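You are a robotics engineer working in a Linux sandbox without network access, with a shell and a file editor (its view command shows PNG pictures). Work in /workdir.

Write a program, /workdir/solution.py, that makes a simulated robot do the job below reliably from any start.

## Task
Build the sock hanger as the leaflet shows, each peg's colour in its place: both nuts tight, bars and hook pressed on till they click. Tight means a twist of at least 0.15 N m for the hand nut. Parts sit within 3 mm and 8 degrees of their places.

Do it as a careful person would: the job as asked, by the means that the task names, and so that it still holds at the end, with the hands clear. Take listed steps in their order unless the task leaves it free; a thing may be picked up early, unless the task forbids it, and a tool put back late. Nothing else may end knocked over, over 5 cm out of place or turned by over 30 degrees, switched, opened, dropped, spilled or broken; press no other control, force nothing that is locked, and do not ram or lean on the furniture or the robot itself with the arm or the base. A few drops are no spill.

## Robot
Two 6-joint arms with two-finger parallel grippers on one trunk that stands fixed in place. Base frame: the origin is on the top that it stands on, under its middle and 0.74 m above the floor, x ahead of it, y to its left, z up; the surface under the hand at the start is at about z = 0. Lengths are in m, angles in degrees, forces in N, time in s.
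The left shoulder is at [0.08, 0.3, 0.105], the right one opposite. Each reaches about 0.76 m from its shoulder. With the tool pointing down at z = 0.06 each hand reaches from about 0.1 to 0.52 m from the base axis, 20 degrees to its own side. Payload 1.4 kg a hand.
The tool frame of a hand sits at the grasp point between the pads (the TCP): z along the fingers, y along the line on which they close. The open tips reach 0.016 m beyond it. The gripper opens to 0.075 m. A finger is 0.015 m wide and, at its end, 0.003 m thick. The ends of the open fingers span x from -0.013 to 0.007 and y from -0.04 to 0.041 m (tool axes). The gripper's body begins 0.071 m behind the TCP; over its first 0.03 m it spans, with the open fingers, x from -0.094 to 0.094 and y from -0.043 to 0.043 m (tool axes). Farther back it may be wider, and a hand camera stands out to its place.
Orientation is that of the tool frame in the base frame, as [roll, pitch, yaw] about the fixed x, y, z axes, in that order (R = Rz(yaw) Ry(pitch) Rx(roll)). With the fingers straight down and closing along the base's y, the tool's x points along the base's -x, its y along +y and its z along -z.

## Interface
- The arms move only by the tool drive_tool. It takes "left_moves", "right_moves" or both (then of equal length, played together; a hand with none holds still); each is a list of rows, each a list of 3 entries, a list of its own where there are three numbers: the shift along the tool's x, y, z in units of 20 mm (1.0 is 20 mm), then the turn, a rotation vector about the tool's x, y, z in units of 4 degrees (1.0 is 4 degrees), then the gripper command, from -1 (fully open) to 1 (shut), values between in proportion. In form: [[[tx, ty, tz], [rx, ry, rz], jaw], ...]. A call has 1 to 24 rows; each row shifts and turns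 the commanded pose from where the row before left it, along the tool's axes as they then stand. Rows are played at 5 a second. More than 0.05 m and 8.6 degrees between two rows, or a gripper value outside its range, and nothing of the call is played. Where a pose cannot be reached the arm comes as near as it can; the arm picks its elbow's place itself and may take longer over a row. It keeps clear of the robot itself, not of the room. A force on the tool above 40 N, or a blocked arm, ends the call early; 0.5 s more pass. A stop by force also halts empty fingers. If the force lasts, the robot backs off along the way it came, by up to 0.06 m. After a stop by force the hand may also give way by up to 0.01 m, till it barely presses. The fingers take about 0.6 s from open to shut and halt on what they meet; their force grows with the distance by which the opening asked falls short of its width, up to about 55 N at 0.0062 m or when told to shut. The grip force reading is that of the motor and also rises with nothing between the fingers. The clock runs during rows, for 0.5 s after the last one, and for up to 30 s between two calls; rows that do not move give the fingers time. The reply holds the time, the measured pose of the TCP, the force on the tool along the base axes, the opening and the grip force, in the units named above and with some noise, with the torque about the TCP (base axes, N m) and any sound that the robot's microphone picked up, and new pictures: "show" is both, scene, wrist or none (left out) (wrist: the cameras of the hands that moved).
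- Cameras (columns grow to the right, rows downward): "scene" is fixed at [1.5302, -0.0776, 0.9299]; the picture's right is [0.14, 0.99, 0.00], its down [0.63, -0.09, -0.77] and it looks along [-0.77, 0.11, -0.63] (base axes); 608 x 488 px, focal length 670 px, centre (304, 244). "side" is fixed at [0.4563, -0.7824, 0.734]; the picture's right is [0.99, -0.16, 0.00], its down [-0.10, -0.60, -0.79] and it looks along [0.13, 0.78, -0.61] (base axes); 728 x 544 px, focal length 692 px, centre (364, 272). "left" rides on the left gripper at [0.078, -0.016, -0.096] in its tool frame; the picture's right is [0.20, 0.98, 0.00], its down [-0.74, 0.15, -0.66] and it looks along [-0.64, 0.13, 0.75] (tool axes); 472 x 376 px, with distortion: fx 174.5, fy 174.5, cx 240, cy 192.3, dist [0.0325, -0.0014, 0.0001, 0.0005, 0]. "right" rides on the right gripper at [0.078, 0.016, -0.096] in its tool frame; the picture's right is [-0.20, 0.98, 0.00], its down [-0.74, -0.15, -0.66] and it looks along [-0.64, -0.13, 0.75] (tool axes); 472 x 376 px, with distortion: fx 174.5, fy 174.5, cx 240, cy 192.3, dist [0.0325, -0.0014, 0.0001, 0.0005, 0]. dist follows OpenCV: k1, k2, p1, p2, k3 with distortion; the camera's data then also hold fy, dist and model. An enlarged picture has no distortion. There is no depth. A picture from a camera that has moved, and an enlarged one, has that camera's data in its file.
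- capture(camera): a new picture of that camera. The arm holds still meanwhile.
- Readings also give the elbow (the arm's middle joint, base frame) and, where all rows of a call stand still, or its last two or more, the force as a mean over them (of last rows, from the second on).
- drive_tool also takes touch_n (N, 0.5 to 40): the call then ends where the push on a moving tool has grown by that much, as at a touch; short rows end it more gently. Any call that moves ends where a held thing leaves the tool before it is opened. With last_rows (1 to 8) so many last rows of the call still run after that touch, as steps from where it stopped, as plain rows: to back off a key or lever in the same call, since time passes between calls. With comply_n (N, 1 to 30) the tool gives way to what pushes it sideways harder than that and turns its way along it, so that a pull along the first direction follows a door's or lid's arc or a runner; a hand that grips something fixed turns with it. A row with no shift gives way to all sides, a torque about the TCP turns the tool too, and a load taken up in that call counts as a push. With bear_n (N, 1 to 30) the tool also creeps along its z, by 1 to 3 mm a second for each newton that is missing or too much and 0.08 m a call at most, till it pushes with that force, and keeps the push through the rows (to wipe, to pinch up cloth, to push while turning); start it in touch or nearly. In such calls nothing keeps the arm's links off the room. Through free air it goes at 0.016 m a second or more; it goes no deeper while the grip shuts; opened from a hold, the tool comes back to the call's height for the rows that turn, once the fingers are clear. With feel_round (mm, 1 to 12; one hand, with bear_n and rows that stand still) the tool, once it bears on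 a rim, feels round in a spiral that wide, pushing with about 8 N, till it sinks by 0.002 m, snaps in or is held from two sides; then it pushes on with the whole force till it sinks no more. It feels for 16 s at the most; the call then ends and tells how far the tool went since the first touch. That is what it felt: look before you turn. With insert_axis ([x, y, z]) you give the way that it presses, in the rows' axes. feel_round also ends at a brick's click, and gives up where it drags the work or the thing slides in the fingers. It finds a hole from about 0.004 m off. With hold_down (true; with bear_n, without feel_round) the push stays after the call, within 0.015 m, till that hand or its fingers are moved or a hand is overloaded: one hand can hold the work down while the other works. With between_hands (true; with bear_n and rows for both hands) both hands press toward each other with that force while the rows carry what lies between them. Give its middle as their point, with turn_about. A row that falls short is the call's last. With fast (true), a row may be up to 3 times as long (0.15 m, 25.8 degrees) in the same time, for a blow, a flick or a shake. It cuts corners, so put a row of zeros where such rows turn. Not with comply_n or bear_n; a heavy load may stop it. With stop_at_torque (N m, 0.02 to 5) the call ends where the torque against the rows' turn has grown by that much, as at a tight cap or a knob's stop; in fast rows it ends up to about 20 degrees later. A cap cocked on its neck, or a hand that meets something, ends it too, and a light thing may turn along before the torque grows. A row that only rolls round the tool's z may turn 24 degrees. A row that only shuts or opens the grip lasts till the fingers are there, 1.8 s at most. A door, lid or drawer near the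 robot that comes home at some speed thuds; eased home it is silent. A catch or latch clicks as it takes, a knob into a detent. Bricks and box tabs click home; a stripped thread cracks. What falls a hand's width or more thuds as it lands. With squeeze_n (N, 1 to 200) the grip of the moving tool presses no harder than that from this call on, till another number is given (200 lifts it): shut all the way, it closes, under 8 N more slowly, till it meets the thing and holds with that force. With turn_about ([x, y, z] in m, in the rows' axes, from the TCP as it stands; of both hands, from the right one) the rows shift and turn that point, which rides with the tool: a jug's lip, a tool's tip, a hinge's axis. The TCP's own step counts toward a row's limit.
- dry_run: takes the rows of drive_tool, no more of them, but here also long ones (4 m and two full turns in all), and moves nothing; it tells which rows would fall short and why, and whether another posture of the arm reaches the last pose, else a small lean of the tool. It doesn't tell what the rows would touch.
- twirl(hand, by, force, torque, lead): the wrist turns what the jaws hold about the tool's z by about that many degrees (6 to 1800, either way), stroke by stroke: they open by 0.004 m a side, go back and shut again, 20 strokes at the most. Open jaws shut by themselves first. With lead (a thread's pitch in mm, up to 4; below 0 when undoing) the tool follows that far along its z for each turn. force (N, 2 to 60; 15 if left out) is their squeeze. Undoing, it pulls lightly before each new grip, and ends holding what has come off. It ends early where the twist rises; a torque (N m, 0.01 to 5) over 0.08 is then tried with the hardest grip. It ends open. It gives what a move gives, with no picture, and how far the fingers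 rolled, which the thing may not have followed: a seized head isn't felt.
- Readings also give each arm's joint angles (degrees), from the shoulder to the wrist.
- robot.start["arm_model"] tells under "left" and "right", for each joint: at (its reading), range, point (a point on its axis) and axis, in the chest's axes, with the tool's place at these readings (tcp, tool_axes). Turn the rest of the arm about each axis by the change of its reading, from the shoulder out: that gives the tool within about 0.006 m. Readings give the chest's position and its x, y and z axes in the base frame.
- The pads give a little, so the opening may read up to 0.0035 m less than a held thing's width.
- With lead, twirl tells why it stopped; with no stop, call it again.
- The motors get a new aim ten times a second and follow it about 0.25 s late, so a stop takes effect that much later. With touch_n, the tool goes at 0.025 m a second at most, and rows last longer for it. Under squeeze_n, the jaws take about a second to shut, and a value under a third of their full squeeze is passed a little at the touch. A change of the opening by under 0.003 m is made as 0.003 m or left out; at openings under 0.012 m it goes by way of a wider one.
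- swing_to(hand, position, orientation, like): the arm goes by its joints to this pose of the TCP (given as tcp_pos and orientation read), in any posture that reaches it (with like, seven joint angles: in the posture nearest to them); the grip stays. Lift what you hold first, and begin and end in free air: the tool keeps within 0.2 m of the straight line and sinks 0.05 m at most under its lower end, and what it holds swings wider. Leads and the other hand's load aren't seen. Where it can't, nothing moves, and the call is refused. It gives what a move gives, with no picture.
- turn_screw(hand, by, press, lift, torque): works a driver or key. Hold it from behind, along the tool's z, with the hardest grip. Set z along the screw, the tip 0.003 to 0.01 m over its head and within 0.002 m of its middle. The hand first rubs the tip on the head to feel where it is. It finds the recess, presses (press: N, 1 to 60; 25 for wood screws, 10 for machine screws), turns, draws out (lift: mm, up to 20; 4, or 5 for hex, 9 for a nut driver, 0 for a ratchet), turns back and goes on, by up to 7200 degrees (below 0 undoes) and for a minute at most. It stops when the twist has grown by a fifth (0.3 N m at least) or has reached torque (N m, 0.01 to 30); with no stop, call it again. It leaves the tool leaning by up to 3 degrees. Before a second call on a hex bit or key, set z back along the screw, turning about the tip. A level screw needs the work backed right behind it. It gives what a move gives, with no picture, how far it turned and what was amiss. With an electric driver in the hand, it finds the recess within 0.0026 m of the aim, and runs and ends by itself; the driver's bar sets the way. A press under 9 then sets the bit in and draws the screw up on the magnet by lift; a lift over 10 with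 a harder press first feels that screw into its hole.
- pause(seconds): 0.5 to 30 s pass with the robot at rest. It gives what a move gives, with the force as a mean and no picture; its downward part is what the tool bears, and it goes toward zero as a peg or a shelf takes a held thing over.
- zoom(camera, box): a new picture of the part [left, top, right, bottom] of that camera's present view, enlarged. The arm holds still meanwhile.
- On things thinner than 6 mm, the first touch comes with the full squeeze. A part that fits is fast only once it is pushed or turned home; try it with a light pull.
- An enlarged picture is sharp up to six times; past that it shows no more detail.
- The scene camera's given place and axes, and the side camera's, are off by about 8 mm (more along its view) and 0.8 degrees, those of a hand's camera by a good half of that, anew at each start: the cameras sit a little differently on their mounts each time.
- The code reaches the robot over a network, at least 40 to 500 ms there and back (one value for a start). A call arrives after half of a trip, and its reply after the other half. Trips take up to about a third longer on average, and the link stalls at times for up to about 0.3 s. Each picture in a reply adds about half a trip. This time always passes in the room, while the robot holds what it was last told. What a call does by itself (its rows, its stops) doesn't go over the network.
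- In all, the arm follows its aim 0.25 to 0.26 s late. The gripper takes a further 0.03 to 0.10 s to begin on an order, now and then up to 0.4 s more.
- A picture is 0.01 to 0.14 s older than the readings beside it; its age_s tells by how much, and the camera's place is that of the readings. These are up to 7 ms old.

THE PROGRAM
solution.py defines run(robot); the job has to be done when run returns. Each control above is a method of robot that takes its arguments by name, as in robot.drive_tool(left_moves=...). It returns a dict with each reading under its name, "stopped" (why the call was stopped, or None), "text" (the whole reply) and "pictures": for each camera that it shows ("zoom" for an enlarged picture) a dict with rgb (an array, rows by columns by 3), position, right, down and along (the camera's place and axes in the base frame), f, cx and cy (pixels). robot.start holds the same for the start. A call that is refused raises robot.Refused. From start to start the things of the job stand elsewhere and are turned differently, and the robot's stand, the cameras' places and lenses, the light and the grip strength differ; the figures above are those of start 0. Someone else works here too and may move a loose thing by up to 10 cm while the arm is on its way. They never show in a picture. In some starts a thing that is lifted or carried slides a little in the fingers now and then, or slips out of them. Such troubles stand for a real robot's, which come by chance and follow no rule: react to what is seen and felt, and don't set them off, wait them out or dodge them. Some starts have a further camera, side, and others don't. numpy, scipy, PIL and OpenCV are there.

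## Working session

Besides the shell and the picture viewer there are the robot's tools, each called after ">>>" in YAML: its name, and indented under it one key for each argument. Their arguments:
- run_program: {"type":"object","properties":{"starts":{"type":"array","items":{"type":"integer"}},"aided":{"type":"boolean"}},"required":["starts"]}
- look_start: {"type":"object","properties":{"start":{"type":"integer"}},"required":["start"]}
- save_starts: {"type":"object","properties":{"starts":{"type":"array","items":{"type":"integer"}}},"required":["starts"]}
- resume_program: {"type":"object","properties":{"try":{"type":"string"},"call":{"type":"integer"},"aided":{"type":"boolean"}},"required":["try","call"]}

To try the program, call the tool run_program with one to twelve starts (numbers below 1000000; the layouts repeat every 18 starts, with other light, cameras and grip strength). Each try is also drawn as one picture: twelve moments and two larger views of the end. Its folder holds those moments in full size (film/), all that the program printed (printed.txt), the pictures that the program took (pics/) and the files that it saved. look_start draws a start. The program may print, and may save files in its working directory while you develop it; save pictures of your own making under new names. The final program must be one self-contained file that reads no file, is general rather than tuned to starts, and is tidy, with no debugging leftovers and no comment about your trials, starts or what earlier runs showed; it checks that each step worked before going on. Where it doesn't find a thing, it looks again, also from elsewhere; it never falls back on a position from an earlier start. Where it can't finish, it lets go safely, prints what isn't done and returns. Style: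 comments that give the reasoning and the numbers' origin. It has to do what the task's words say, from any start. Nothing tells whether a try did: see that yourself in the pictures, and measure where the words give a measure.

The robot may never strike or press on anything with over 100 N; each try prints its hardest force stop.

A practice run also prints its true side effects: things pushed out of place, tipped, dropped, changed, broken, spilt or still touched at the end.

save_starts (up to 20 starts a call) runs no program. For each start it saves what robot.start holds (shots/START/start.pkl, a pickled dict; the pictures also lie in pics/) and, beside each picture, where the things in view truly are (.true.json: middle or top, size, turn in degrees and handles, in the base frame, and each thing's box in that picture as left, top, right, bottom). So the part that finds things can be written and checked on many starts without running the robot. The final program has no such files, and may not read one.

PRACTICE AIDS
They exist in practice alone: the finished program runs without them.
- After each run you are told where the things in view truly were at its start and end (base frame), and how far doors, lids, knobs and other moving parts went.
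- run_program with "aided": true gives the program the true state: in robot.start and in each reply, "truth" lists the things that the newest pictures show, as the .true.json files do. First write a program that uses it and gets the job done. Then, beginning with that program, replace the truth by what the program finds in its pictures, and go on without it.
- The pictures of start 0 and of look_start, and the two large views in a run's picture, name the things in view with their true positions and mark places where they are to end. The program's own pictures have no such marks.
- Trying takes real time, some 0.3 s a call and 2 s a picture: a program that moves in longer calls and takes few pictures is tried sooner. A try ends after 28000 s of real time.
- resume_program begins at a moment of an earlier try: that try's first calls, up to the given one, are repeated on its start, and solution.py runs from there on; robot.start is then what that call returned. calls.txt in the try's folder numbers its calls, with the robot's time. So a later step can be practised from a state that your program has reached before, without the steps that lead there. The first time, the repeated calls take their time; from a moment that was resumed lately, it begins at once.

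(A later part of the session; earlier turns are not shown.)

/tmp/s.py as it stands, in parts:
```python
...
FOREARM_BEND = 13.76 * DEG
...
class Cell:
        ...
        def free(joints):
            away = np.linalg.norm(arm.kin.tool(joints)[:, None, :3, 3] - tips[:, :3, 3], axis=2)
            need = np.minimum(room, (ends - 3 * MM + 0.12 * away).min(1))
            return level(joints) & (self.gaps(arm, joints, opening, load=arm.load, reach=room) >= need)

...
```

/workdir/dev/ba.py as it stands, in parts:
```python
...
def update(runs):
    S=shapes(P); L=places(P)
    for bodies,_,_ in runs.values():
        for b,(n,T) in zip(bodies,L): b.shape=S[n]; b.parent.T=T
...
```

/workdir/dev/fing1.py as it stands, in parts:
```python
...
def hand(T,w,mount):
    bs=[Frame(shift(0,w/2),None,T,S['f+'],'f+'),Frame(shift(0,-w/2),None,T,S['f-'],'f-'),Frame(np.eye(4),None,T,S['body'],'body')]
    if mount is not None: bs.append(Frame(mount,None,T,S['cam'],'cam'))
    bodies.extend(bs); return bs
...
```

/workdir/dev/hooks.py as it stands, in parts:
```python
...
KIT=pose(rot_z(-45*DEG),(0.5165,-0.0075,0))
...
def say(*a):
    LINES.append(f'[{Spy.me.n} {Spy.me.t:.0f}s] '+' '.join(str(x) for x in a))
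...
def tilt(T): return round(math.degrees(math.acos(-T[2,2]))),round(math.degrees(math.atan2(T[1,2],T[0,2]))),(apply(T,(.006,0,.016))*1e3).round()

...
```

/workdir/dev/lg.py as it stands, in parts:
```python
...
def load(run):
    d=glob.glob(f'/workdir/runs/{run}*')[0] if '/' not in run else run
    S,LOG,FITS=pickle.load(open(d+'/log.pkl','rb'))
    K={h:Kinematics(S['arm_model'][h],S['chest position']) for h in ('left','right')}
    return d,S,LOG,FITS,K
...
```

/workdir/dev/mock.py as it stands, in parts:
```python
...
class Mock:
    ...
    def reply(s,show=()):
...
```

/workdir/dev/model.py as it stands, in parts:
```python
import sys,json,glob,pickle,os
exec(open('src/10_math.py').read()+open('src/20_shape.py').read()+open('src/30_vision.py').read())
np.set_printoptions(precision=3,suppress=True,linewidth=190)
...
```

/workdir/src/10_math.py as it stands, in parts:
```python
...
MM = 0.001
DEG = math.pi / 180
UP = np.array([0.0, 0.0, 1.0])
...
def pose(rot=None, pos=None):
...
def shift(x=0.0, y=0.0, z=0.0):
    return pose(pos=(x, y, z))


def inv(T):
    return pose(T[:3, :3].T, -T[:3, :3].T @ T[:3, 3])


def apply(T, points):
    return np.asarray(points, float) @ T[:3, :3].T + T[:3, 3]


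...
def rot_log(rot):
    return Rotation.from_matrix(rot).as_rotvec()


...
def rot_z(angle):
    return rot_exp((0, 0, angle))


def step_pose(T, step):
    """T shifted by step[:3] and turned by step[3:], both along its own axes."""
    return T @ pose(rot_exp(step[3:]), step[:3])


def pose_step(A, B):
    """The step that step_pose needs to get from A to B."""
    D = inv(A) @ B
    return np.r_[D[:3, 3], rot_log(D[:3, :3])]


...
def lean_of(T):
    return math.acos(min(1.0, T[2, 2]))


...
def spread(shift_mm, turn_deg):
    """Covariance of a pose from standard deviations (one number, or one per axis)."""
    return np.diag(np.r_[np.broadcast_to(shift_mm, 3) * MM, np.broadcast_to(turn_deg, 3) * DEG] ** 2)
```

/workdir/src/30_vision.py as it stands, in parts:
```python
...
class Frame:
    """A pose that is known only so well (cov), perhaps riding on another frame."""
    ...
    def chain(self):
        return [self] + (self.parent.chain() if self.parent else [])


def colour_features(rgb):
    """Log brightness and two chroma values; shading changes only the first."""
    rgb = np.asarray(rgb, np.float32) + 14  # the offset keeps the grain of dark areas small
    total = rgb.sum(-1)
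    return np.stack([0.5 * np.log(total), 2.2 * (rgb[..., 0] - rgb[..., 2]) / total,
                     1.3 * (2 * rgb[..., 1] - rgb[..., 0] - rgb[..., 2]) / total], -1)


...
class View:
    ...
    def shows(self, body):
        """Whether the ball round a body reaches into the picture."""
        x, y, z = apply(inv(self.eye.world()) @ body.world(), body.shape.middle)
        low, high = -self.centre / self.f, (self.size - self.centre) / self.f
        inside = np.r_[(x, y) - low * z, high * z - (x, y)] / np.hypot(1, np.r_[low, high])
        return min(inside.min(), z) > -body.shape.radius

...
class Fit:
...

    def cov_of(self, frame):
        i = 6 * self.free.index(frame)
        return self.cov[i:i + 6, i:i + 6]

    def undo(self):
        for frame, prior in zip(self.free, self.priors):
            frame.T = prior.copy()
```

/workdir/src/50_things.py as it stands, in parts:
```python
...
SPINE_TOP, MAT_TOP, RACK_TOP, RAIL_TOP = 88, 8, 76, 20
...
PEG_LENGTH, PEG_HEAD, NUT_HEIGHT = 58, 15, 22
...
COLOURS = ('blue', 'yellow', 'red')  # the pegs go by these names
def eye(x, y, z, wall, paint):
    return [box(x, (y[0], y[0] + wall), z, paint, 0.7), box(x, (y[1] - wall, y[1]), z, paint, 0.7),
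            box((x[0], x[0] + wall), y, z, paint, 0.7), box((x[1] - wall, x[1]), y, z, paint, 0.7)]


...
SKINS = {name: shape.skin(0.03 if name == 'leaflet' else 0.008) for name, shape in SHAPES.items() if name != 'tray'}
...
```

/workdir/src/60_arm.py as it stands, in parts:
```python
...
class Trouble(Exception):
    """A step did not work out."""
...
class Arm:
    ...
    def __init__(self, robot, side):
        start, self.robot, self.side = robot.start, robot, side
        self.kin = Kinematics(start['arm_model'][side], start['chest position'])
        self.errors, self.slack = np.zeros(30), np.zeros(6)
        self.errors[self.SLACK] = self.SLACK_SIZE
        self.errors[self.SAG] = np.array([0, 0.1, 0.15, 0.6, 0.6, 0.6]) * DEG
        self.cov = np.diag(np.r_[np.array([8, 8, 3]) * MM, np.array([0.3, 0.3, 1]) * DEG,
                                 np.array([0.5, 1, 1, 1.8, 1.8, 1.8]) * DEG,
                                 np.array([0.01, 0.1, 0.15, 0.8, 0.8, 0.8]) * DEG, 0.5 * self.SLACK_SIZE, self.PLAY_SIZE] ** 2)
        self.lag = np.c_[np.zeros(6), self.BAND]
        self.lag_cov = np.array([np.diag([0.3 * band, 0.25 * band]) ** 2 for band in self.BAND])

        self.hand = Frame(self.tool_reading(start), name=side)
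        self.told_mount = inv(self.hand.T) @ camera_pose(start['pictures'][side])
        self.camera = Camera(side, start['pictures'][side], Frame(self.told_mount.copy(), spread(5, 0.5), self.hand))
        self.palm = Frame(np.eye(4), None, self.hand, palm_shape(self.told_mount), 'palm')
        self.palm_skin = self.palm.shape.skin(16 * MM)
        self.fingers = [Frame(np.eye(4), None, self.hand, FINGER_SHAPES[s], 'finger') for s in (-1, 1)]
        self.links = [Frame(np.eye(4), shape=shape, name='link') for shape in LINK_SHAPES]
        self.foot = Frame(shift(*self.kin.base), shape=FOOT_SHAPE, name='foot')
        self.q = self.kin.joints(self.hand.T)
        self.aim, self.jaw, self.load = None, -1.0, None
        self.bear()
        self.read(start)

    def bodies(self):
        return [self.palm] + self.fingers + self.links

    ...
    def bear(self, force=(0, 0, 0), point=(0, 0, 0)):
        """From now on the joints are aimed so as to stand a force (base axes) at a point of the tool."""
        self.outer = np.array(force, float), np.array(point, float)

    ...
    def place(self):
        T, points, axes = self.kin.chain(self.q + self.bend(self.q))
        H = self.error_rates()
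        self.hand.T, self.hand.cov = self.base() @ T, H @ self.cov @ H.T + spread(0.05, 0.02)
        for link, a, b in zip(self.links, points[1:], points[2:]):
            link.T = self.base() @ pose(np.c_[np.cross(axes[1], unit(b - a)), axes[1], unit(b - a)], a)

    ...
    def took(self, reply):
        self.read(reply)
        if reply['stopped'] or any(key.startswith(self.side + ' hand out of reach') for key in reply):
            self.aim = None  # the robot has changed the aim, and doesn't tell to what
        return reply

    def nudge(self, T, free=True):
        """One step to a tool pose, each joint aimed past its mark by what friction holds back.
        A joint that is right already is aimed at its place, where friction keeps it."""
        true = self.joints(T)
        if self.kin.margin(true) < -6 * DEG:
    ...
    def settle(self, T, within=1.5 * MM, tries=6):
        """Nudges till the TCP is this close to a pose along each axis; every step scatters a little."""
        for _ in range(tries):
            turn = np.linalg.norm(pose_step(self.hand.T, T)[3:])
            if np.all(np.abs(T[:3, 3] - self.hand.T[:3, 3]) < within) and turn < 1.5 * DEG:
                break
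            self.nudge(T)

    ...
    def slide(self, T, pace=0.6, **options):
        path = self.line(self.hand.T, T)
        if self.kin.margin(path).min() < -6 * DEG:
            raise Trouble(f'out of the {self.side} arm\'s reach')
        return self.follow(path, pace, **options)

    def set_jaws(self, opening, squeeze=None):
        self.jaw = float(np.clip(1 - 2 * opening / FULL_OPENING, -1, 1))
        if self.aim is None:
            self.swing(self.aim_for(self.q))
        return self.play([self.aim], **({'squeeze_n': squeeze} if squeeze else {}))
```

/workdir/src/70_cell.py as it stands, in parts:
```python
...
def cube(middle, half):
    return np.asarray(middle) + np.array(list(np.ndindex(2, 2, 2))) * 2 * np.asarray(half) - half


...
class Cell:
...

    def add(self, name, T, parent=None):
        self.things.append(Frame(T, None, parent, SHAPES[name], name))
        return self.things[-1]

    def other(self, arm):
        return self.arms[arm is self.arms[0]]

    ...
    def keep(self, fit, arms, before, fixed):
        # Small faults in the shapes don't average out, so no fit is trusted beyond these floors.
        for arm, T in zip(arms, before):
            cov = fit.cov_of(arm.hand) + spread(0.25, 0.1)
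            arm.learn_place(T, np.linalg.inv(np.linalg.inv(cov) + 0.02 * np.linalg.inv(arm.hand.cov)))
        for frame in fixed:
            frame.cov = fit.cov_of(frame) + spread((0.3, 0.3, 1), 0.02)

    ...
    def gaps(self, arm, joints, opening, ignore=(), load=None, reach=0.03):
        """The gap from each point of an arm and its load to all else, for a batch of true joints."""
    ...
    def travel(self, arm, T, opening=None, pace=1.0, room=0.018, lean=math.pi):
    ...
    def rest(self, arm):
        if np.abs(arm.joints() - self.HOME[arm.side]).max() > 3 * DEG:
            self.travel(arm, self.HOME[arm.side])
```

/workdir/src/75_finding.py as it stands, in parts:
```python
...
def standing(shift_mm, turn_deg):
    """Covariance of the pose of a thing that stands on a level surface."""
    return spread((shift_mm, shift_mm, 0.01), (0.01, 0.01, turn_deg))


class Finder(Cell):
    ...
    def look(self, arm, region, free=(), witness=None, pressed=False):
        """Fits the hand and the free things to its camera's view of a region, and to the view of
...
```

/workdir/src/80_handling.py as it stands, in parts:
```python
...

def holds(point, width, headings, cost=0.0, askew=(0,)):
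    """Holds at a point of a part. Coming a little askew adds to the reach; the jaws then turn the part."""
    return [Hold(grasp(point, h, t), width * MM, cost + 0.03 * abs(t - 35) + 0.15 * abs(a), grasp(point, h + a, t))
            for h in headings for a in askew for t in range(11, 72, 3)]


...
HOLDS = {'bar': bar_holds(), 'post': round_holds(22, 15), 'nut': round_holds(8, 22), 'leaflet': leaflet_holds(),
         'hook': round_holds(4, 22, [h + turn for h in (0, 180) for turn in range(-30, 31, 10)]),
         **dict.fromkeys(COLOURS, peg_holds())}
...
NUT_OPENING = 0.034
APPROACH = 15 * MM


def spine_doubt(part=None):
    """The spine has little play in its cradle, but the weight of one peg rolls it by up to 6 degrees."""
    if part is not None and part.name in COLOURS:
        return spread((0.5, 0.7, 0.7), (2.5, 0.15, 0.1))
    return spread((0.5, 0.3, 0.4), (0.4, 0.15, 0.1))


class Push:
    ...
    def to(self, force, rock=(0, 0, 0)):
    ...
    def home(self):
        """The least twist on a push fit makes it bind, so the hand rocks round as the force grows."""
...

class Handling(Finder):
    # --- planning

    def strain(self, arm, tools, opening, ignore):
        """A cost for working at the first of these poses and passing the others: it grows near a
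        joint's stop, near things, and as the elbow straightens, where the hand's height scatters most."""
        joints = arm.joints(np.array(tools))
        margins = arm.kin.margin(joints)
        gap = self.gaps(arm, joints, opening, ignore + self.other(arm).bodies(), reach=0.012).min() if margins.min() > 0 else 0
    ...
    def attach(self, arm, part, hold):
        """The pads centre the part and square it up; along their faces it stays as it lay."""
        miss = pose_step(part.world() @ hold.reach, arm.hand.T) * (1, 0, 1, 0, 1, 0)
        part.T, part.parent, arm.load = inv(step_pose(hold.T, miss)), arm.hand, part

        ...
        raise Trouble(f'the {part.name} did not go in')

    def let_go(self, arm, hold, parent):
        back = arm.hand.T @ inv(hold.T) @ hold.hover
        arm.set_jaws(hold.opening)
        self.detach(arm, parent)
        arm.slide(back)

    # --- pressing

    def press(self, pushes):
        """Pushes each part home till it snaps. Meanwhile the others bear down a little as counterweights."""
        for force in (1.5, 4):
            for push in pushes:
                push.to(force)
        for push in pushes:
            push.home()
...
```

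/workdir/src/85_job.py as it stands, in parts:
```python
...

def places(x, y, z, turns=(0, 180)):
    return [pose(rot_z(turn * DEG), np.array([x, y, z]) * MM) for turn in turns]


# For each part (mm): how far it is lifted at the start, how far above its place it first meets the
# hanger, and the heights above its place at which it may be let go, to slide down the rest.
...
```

```bash
cd /workdir; cp -r src /tmp/src_ctx6; python3 - <<'E'
p='src/80_handling.py'; s=open(p).read()
a=s.index("class Handling(Finder):"); b=s.index("    # --- pressing")
s=s[:a]+'''class Station:
    """A pose of a part on a base frame, where it can be taken or left. It goes in straight down,
    first meets the base `entry` above that pose, and is let go `drop` above it."""

    def __init__(self, base, goal, entry=0.0, drop=0.0, cost=0.0, part=None):
        self.base, self.goal, self.entry, self.drop, self.cost, self.part = base, goal, entry, drop, cost, part
        self.rise = entry - drop + APPROACH

    def world(self):
        return self.base.world() @ shift(z=self.drop) @ self.goal


def station_of(part):
    """A peg hangs deep in its slot, and whatever is up on the spine may sit on a stud."""
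    T = part.world()
    deep = PEG_LENGTH - 7 if part.name in COLOURS and lean_of(T) < 45 * DEG else 12 * (T[2, 3] > 0.08)
    return Station(part.parent, part.T, deep * MM, part=part)


class Handling(Finder):
    # --- planning

    def strain(self, arm, tools):
        """A cost for working at the first of some poses and passing the others, in batches. It grows
        near a joint's stop, and as the elbow straightens, where the hand's height scatters most."""
        joints = arm.joints(tools)
        margins = np.maximum(arm.kin.margin(joints), 1e-9)
        margin = np.minimum(margins[..., 0], margins.min(-1) + 4 * DEG)
        cost = (6 * DEG / margin) ** 2 + (40 * DEG / (joints[..., 0, 2] - FOREARM_BEND)) ** 2
        return np.where(margins.min(-1) > 1e-9, cost, np.inf)

    def full_strain(self, arm, station, hold, moved):
        """The same for one hold at one station, with a cost for coming near things."""
        T = station.world()
        tool = T @ (hold.reach if station.part else hold.T)
        tools = np.array([tool, T @ hold.hover, shift(z=station.rise) @ tool])
        cost = self.strain(arm, tools)
        if cost == math.inf or (station.part and station.part.shape.gap(apply(hold.T, arm.palm_skin)).min() < 2 * MM):
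            return math.inf
        ignore = ([station.part] if station.part else moved) + self.other(arm).bodies()
        gap = self.gaps(arm, arm.joints(tools), hold.opening, ignore, reach=0.012).min()
        return cost + (4 * MM / gap) ** 2 if gap > 0 else math.inf

    def plan(self, parts, ends, arms, holds, relays=()):
        """The cheapest way to bring one of the parts to one of the ends by one of the arms, with up to two
        changes of grip at the relays. Returns its cost and its first leg: arm, start, hold and end.
        Gaps take long to work out, so this is done only along the way that looks best so far."""
        stations = [station_of(part) for part in parts] + ends + list(relays)
        kinds = np.repeat([0, 1, 2], [len(parts), len(ends), len(relays)])
        grips = list(itertools.product(self.arms, holds))
        Ts = np.array([station.world() for station in stations])[:, None]
        tools = np.where(kinds[:, None, None, None], Ts @ [hold.T for hold in holds], Ts @ [hold.reach for hold in holds])
        cost = np.hstack([self.strain(arm, tools[:, :, None]) + np.where((kinds != 1) | (arm in arms), 0.1, np.inf)[:, None]
                          for arm in self.arms]).astype(np.float32)
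        of_station, of_grip = (np.array(costs, np.float32) for costs in ([s.cost for s in stations], [h.cost for _, h in grips]))
        sure = set()
        while len(sure) < 4000:
            to_go, legs = np.where(kinds == 1, of_station, np.inf), []
            for _ in range(3 if len(relays) else 1):
                leaving = cost + to_go[:, None]
                taking = cost + (leaving.min(0) + of_grip)
                legs.append((taking.min(1), taking.argmin(1), leaving.argmin(0)))
                to_go = np.where(kinds == 2, legs[-1][0] + of_station, np.inf)
            total, last, at = min((leg[0][i], count, i) for count, leg in enumerate(legs) for i in range(len(parts)))
            if total == math.inf:
                break
            way = []
            for _, grip, end in legs[last::-1]:
                way += [(at, grip[at]), (end[grip[at]], grip[at])]
                at = way[-1][0]
            if sure.issuperset(way):
                arm, hold = grips[way[0][1]]
                say('plan', parts[0].name, round(total, 1), len(sure), [(grips[g][0].side, (pose_step(self.tray.T, stations[i].world())[:3] * 1e3).round().tolist(), tilt(inv(KIT) @ stations[i].world() @ grips[g][1].T)[:2]) for i, g in way])
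                return total, arm, stations[way[0][0]], hold, stations[way[1][0]]
            for i, grip in set(way) - sure:
                cost[i, grip] = self.full_strain(grips[grip][0], stations[i], grips[grip][1], parts * (len(parts) == 1))
            sure.update(way)
        return (math.inf,)

    def relays(self, name):
        """Free places where a part can be left for another grip: a rack's slot, or anywhere on the mat."""
        if name in COLOURS:
            taken = [thing.T[:3, 3] for thing in self.things if thing.parent is self.tray]
            return [Station(self.tray, seat @ turn, PEG_LENGTH * MM, 4 * MM, 6) for seat in SEATS[name] for turn in places(0, 0, 0)
                    if np.linalg.norm(taken - seat[:3, 3], axis=1).min() > 0.02]
        Ts = np.array([T for x in range(-340, 341, 40) for y in range(-100, 101, 40) for T in places(x, y, MAT_TOP, range(0, 360, 30))])
        points = (SKINS[name] * (1, 1, 0) + 0.02 * UP) @ Ts[:, :3, :3].transpose(0, 2, 1) + Ts[:, None, :3, 3]
        gap = np.min([thing.shape.gap(apply(inv(thing.world()) @ self.tray.T, points)).min(1) for thing in self.things], 0)
        return [Station(self.tray, T, cost=2.5) for T in Ts[(gap > 0.015) & np.all(np.abs(points[..., :2]) < (0.365, 0.122), (1, 2))]]

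    # --- taking

    def attach(self, arm, part, hold):
        """The pads centre the part and square it up; along their faces it stays as it lay."""
        miss = pose_step(part.world() @ hold.reach, arm.hand.T) * (1, 0, 1, 0, 1, 0)
        part.T, part.parent, arm.load = inv(step_pose(hold.T, miss)), arm.hand, part

    def detach(self, arm, parent):
        part, arm.load = arm.load, None
        part.T, part.parent = inv(parent.world()) @ part.world(), parent
        arm.bear()

    def carrying(self, arm, T):
        """The tool's pose that has the load at T."""
        return T @ inv(arm.load.T)

    def grip(self, arm, part, hold):
        self.travel(arm, part.world() @ hold.hover, hold.opening)
        region = cube((part.world() @ hold.T)[:3, 3], 0.06)
        loose = part if part.parent is self.tray else self.spine
        level = lean_of(part.T) < 0.5 * DEG
        loose.cov = spine_doubt() if loose is not part else spread((2, 2, 0.5), (0.3, 0.3, 1.5)) if level else spread(2, 3)
        fit = self.look(arm, region, [loose], None if level or loose is not part else part)
        if not fit.shows(part):
            fit.undo()
            raise Trouble(f'the {part.name} is not where it was')
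        fit.keep()
        T = part.world() @ hold.reach
        arm.slide(shift(z=5 * MM) @ T)
        self.look(arm, region).keep()
        arm.settle(T)
        say('  grip', (arm.hand.T - T)[:3, 3] @ KIT[:3, :3] * 1e3)
        arm.set_jaws(0, 200)
        if not -4.2 * MM < arm.width - hold.width < 3 * MM:  # the pads give by up to 3.5 mm
            raise Trouble(f'the jaws did not close on the {part.name}')

    def take(self, arm, start, hold):
        self.grip(arm, start.part, hold)
        self.attach(arm, start.part, hold)
        arm.slide(shift(z=start.rise) @ arm.hand.T)

    # --- placing

    def watch(self, arm, base, point, doubt=1.0, pressed=False):
        """Finds the load in the hand, and the hand against what is to take it."""
        part, holders = arm.load, base.chain()[:-2]
        base.cov = spread(0.2, (0.1, 0.1, 0.25))
        self.spine.cov = spine_doubt(part) + pressed * spread((0, 0, 1.4), (1, 0.25, 0))
        self.tray.cov = spread((0.2, 0.2, 1.4), 0.05)
        axes = block_diag(part.T[:3, :3], part.T[:3, :3])
        slid = axes.T @ spread((5, 0.5, 5), (1, 9, 1)) @ axes  # it can slide and turn along the pads
        for part.cov in (spread(doubt, doubt), slid + spread(1, 1)):
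            fit = self.look(arm, cube(point, 0.045), [part] + (holders or [self.tray] * pressed), part, pressed)
            if fit.shows(part, 0.6):
                return fit
            fit.undo()
        raise Trouble(f'the {part.name} is not seen in the hand')

    def enter(self, arm, end):
        """Lowers the load a little way into its place. Each move scatters by about as much as the
        parts have play, so it may take some tries. The arm is so soft that a miss does no harm,
        and a look shows by how much it missed."""
        part, base, aside = arm.load, end.base, np.zeros(2)
        tip = -PEG_LENGTH * MM * UP * (part.name in COLOURS)

        def over(height):
            return self.carrying(arm, base.world() @ shift(*aside, end.entry + height) @ end.goal)

        def stands():
            return apply(inv(base.world()) @ part.world(), tip) - apply(end.goal, tip) - end.entry * UP

        mouth = apply(base.world() @ end.goal, 0.5 * end.entry * UP)
        self.travel(arm, over(APPROACH))
        self.watch(arm, base, mouth, 2.5).keep()
        if end.entry == 0:
            return arm.slide(over(-MM), 0.3, free=False)
        for attempt in range(16):
            arm.nudge(over(7 * MM))
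            if attempt % 4 == 0 or part.name in COLOURS:
                self.watch(arm, base, mouth).keep()
            say('  over', stands() * 1e3, 'aside', aside * 1e3, 'roll', round(rot_log(self.spine.T[:3, :3])[0] / DEG, 1))
            arm.nudge(over(-6 * MM), free=False)
            read = stands()
            fit = self.watch(arm, base, mouth, pressed=True)
            seen, rot = stands(), pose_step(base.world() @ end.goal, part.world())[3:]
            say('  peck', read * 1e3, 'seen', seen * 1e3, rot / DEG, 'base', pose_step(fit.priors[-1], fit.free[-1].T) * MMD)
            fit.undo()
            if seen[2] < -1.8 * MM:
                break
            aside -= np.clip(seen[:2], -3 * MM, 3 * MM) * max(0.6 - 0.1 * attempt, 0.3)
        else:
            raise Trouble(f'the {part.name} did not go in')
        if end.entry - end.drop > 9 * MM:
            arm.slide(self.carrying(arm, end.world()), 0.3, free=False)
            say('  down', pose_step(base.world() @ end.goal, part.world()) * MMD, arm.force)

    def leave(self, arm, hold, end):
        part = arm.load
        self.enter(arm, end)
        back = arm.hand.T @ inv(hold.T) @ hold.hover
        self.detach(arm, end.base)
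        arm.set_jaws(hold.opening)
        part.T = end.goal.copy()
        arm.slide(back)
        self.check(arm, part)

    def check(self, arm, part):
        """Looks whether a part that was just let go sits about where it is thought to."""
        loose = [self.spine] if self.spine in part.chain() else []
        part.cov, self.spine.cov = spread((1, 1, 4), 1.5) if loose else standing(1.5, 2), spine_doubt(part)
        fit = self.look(arm, cube(apply(part.world(), part.shape.middle), 0.06), [part] + loose, part)
        say(part.name, pose_step(fit.priors[-1 - len(loose)], part.T) * MMD, 'spine', pose_step(shift(z=.088), self.spine.T) * MMD)
        if not fit.shows(part):
            fit.undo()
            raise Trouble(f'the {part.name} is not where it was left')
        fit.keep()

    def sits(self, part, end):
        """Whether a part is at an end: nuts and push fits stay up on their mates till they are driven home."""
        miss = pose_step(end.base.world() @ end.goal, part.world())
        if part.name == 'nut':
            miss[3:] = lean_of(inv(end.base.world()) @ part.world()), 0, 0
        slack = 3 * MM if end.entry else 8 * MM
        return np.hypot(*miss[:2]) < slack and -4 * MM < miss[2] < PROUD.get(part.name, 3) * MM and np.linalg.norm(miss[3:]) < 8 * DEG

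    def recover(self, arm, hold, start, ends):
        """After a mishap the part is put back if it is still held, and else sought. Returns it."""
        part = start.part
        if arm.load is not None:
            try:
                arm.slide(shift(z=0.015) @ arm.hand.T, 0.3)
                self.leave(arm, hold, Station(start.base, start.goal, start.entry, 4 * MM * (start.entry > 0)))
                return part
            except Trouble as trouble:
                print(trouble)
        if arm.load is not None:
            raise Trouble(f'the {part.name} can neither be placed nor put back')
        arm.set_jaws(max(hold.opening, arm.width))
        self.back_off(arm)
        return self.refind(part, [end.base.world() @ end.goal for end in ends])

    def bring(self, parts, ends, arms=None):
        """Brings one of the parts to one of the ends, whatever goes wrong on the way, and returns it."""
        name, arms = parts[0].name, arms or self.arms
        for _ in range(10):
            way = self.plan(parts, ends, arms, HOLDS[name])
            if way[0] > FAIR_COST.get(name, 8):
                way = self.plan(parts, ends, arms, HOLDS[name], self.relays(name))
            if len(way) == 1:
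                raise Trouble(f'neither arm can take the {name} to its place')
            _, arm, start, hold, end = way
            part = start.part
            try:
                self.rest(self.other(arm))
                self.take(arm, start, hold)
                self.leave(arm, hold, end)
            except Trouble as trouble:
                print(trouble)
                say('TROUBLE', trouble)
                part = self.recover(arm, hold, start, ends)
            for end in ends:
                if self.sits(part, end):
                    part.T, part.parent = inv(end.base.world()) @ part.world(), end.base
                    return part
            parts = [part]
        raise Trouble(f'the {name} did not get to its place')

'''+s[b:]
s=s.replace("APPROACH = 15 * MM\n","APPROACH = 15 * MM\nPROUD = {'bar': 7, 'nut': 10, 'hook': 9}  # mm; how far above its place a part may sit before it is driven home\nFAIR_COST = dict.fromkeys(COLOURS, 30)  # a dearer way is compared with ways that change the grip\n")
s=s.replace("def holds(point,","def places(x, y, z, turns=(0, 180)):\n    return [pose(rot_z(turn * DEG), np.array([x, y, z]) * MM) for turn in turns]\n\n\ndef holds(point,")
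open(p,'w').write(s)

p='src/30_vision.py'; s=open(p).read()
s=s.replace("    def cov_of(self, frame):","""    def shows(self, body, least=0.4):
        \"\"\"Whether enough of a body's outline was found; the fewer its points, the less they tell against it.\"\"\"
        support, count = self.support(body)
        return support > least - 1 / math.sqrt(count + 1)

    def cov_of(self, frame):""")
open(p,'w').write(s)

p='src/60_arm.py'; s=open(p).read()
s=s.replace("""            self.aim = None  # the robot has changed the aim, and doesn't tell to what
""","""            self.aim = None  # the robot has changed the aim, and doesn't tell to what
        if self.load is not None and ('left the tool' in str(reply['stopped']) or self.width < min(2 * MM, self.held - MM)):
            part, self.load = self.load, None
            part.T, part.parent = part.world(), ROOM
            self.bear()
            raise Trouble(f'the {part.name} slipped from the fingers')
""")
s=s.replace("self.aim, self.jaw, self.load = None, -1.0, None","self.aim, self.jaw, self.load, self.held = None, -1.0, None, 0.0")
s=s.replace("""        self.errors, self.slack = np.zeros(30), np.zeros(6)
""","""        if side == 'right':
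            self.kin.low[0] = -48 * DEG  # any farther, the hand is past the table's edge, among things that aren't mapped
        self.errors, self.slack = np.zeros(30), np.zeros(6)
""")
open(p,'w').write(s)
p='src/30_vision.py'; s=open(p).read()
s=s.replace("def colour_features(","ROOM = Frame(np.eye(4))\n\n\ndef colour_features(")
open(p,'w').write(s)
p='src/80_handling.py'; s=open(p).read()
s=s.replace("part.T, part.parent, arm.load = inv(step_pose(hold.T, miss)), arm.hand, part","part.T, part.parent, arm.load, arm.held = inv(step_pose(hold.T, miss)), arm.hand, part, arm.width")
open(p,'w').write(s)
p='src/70_cell.py'; s=open(p).read()
s=s.replace("def add(self, name, T, parent=None):","def add(self, name, T, parent=ROOM):")
open(p,'w').write(s)
E
grep -n "parent is None\|\.chain()" src/*.py
```

```text
src/30_vision.py:11:        return self.T if self.parent is None else self.parent.world() @ self.T
src/30_vision.py:14:        return [self] + (self.parent.chain() if self.parent else [])
src/30_vision.py:157:            sign = (frame in self.body.chain()) - (frame in self.view.eye.chain())
src/70_cell.py:72:        arms = [arm for arm in self.arms if any(arm.hand in frame.chain() for frame in eyes + bodies)]
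src/75_finding.py:136:        return self.fit(views, list(free), [thing for thing in self.things if thing in steady or set(thing.chain()) & set(free)])
src/80_handling.py:254:        part, holders = arm.load, base.chain()[:-2]
src/80_handling.py:317:        loose = [self.spine] if self.spine in part.chain() else []
src/85_job.py:89:            if leaflet.parent is None:
```

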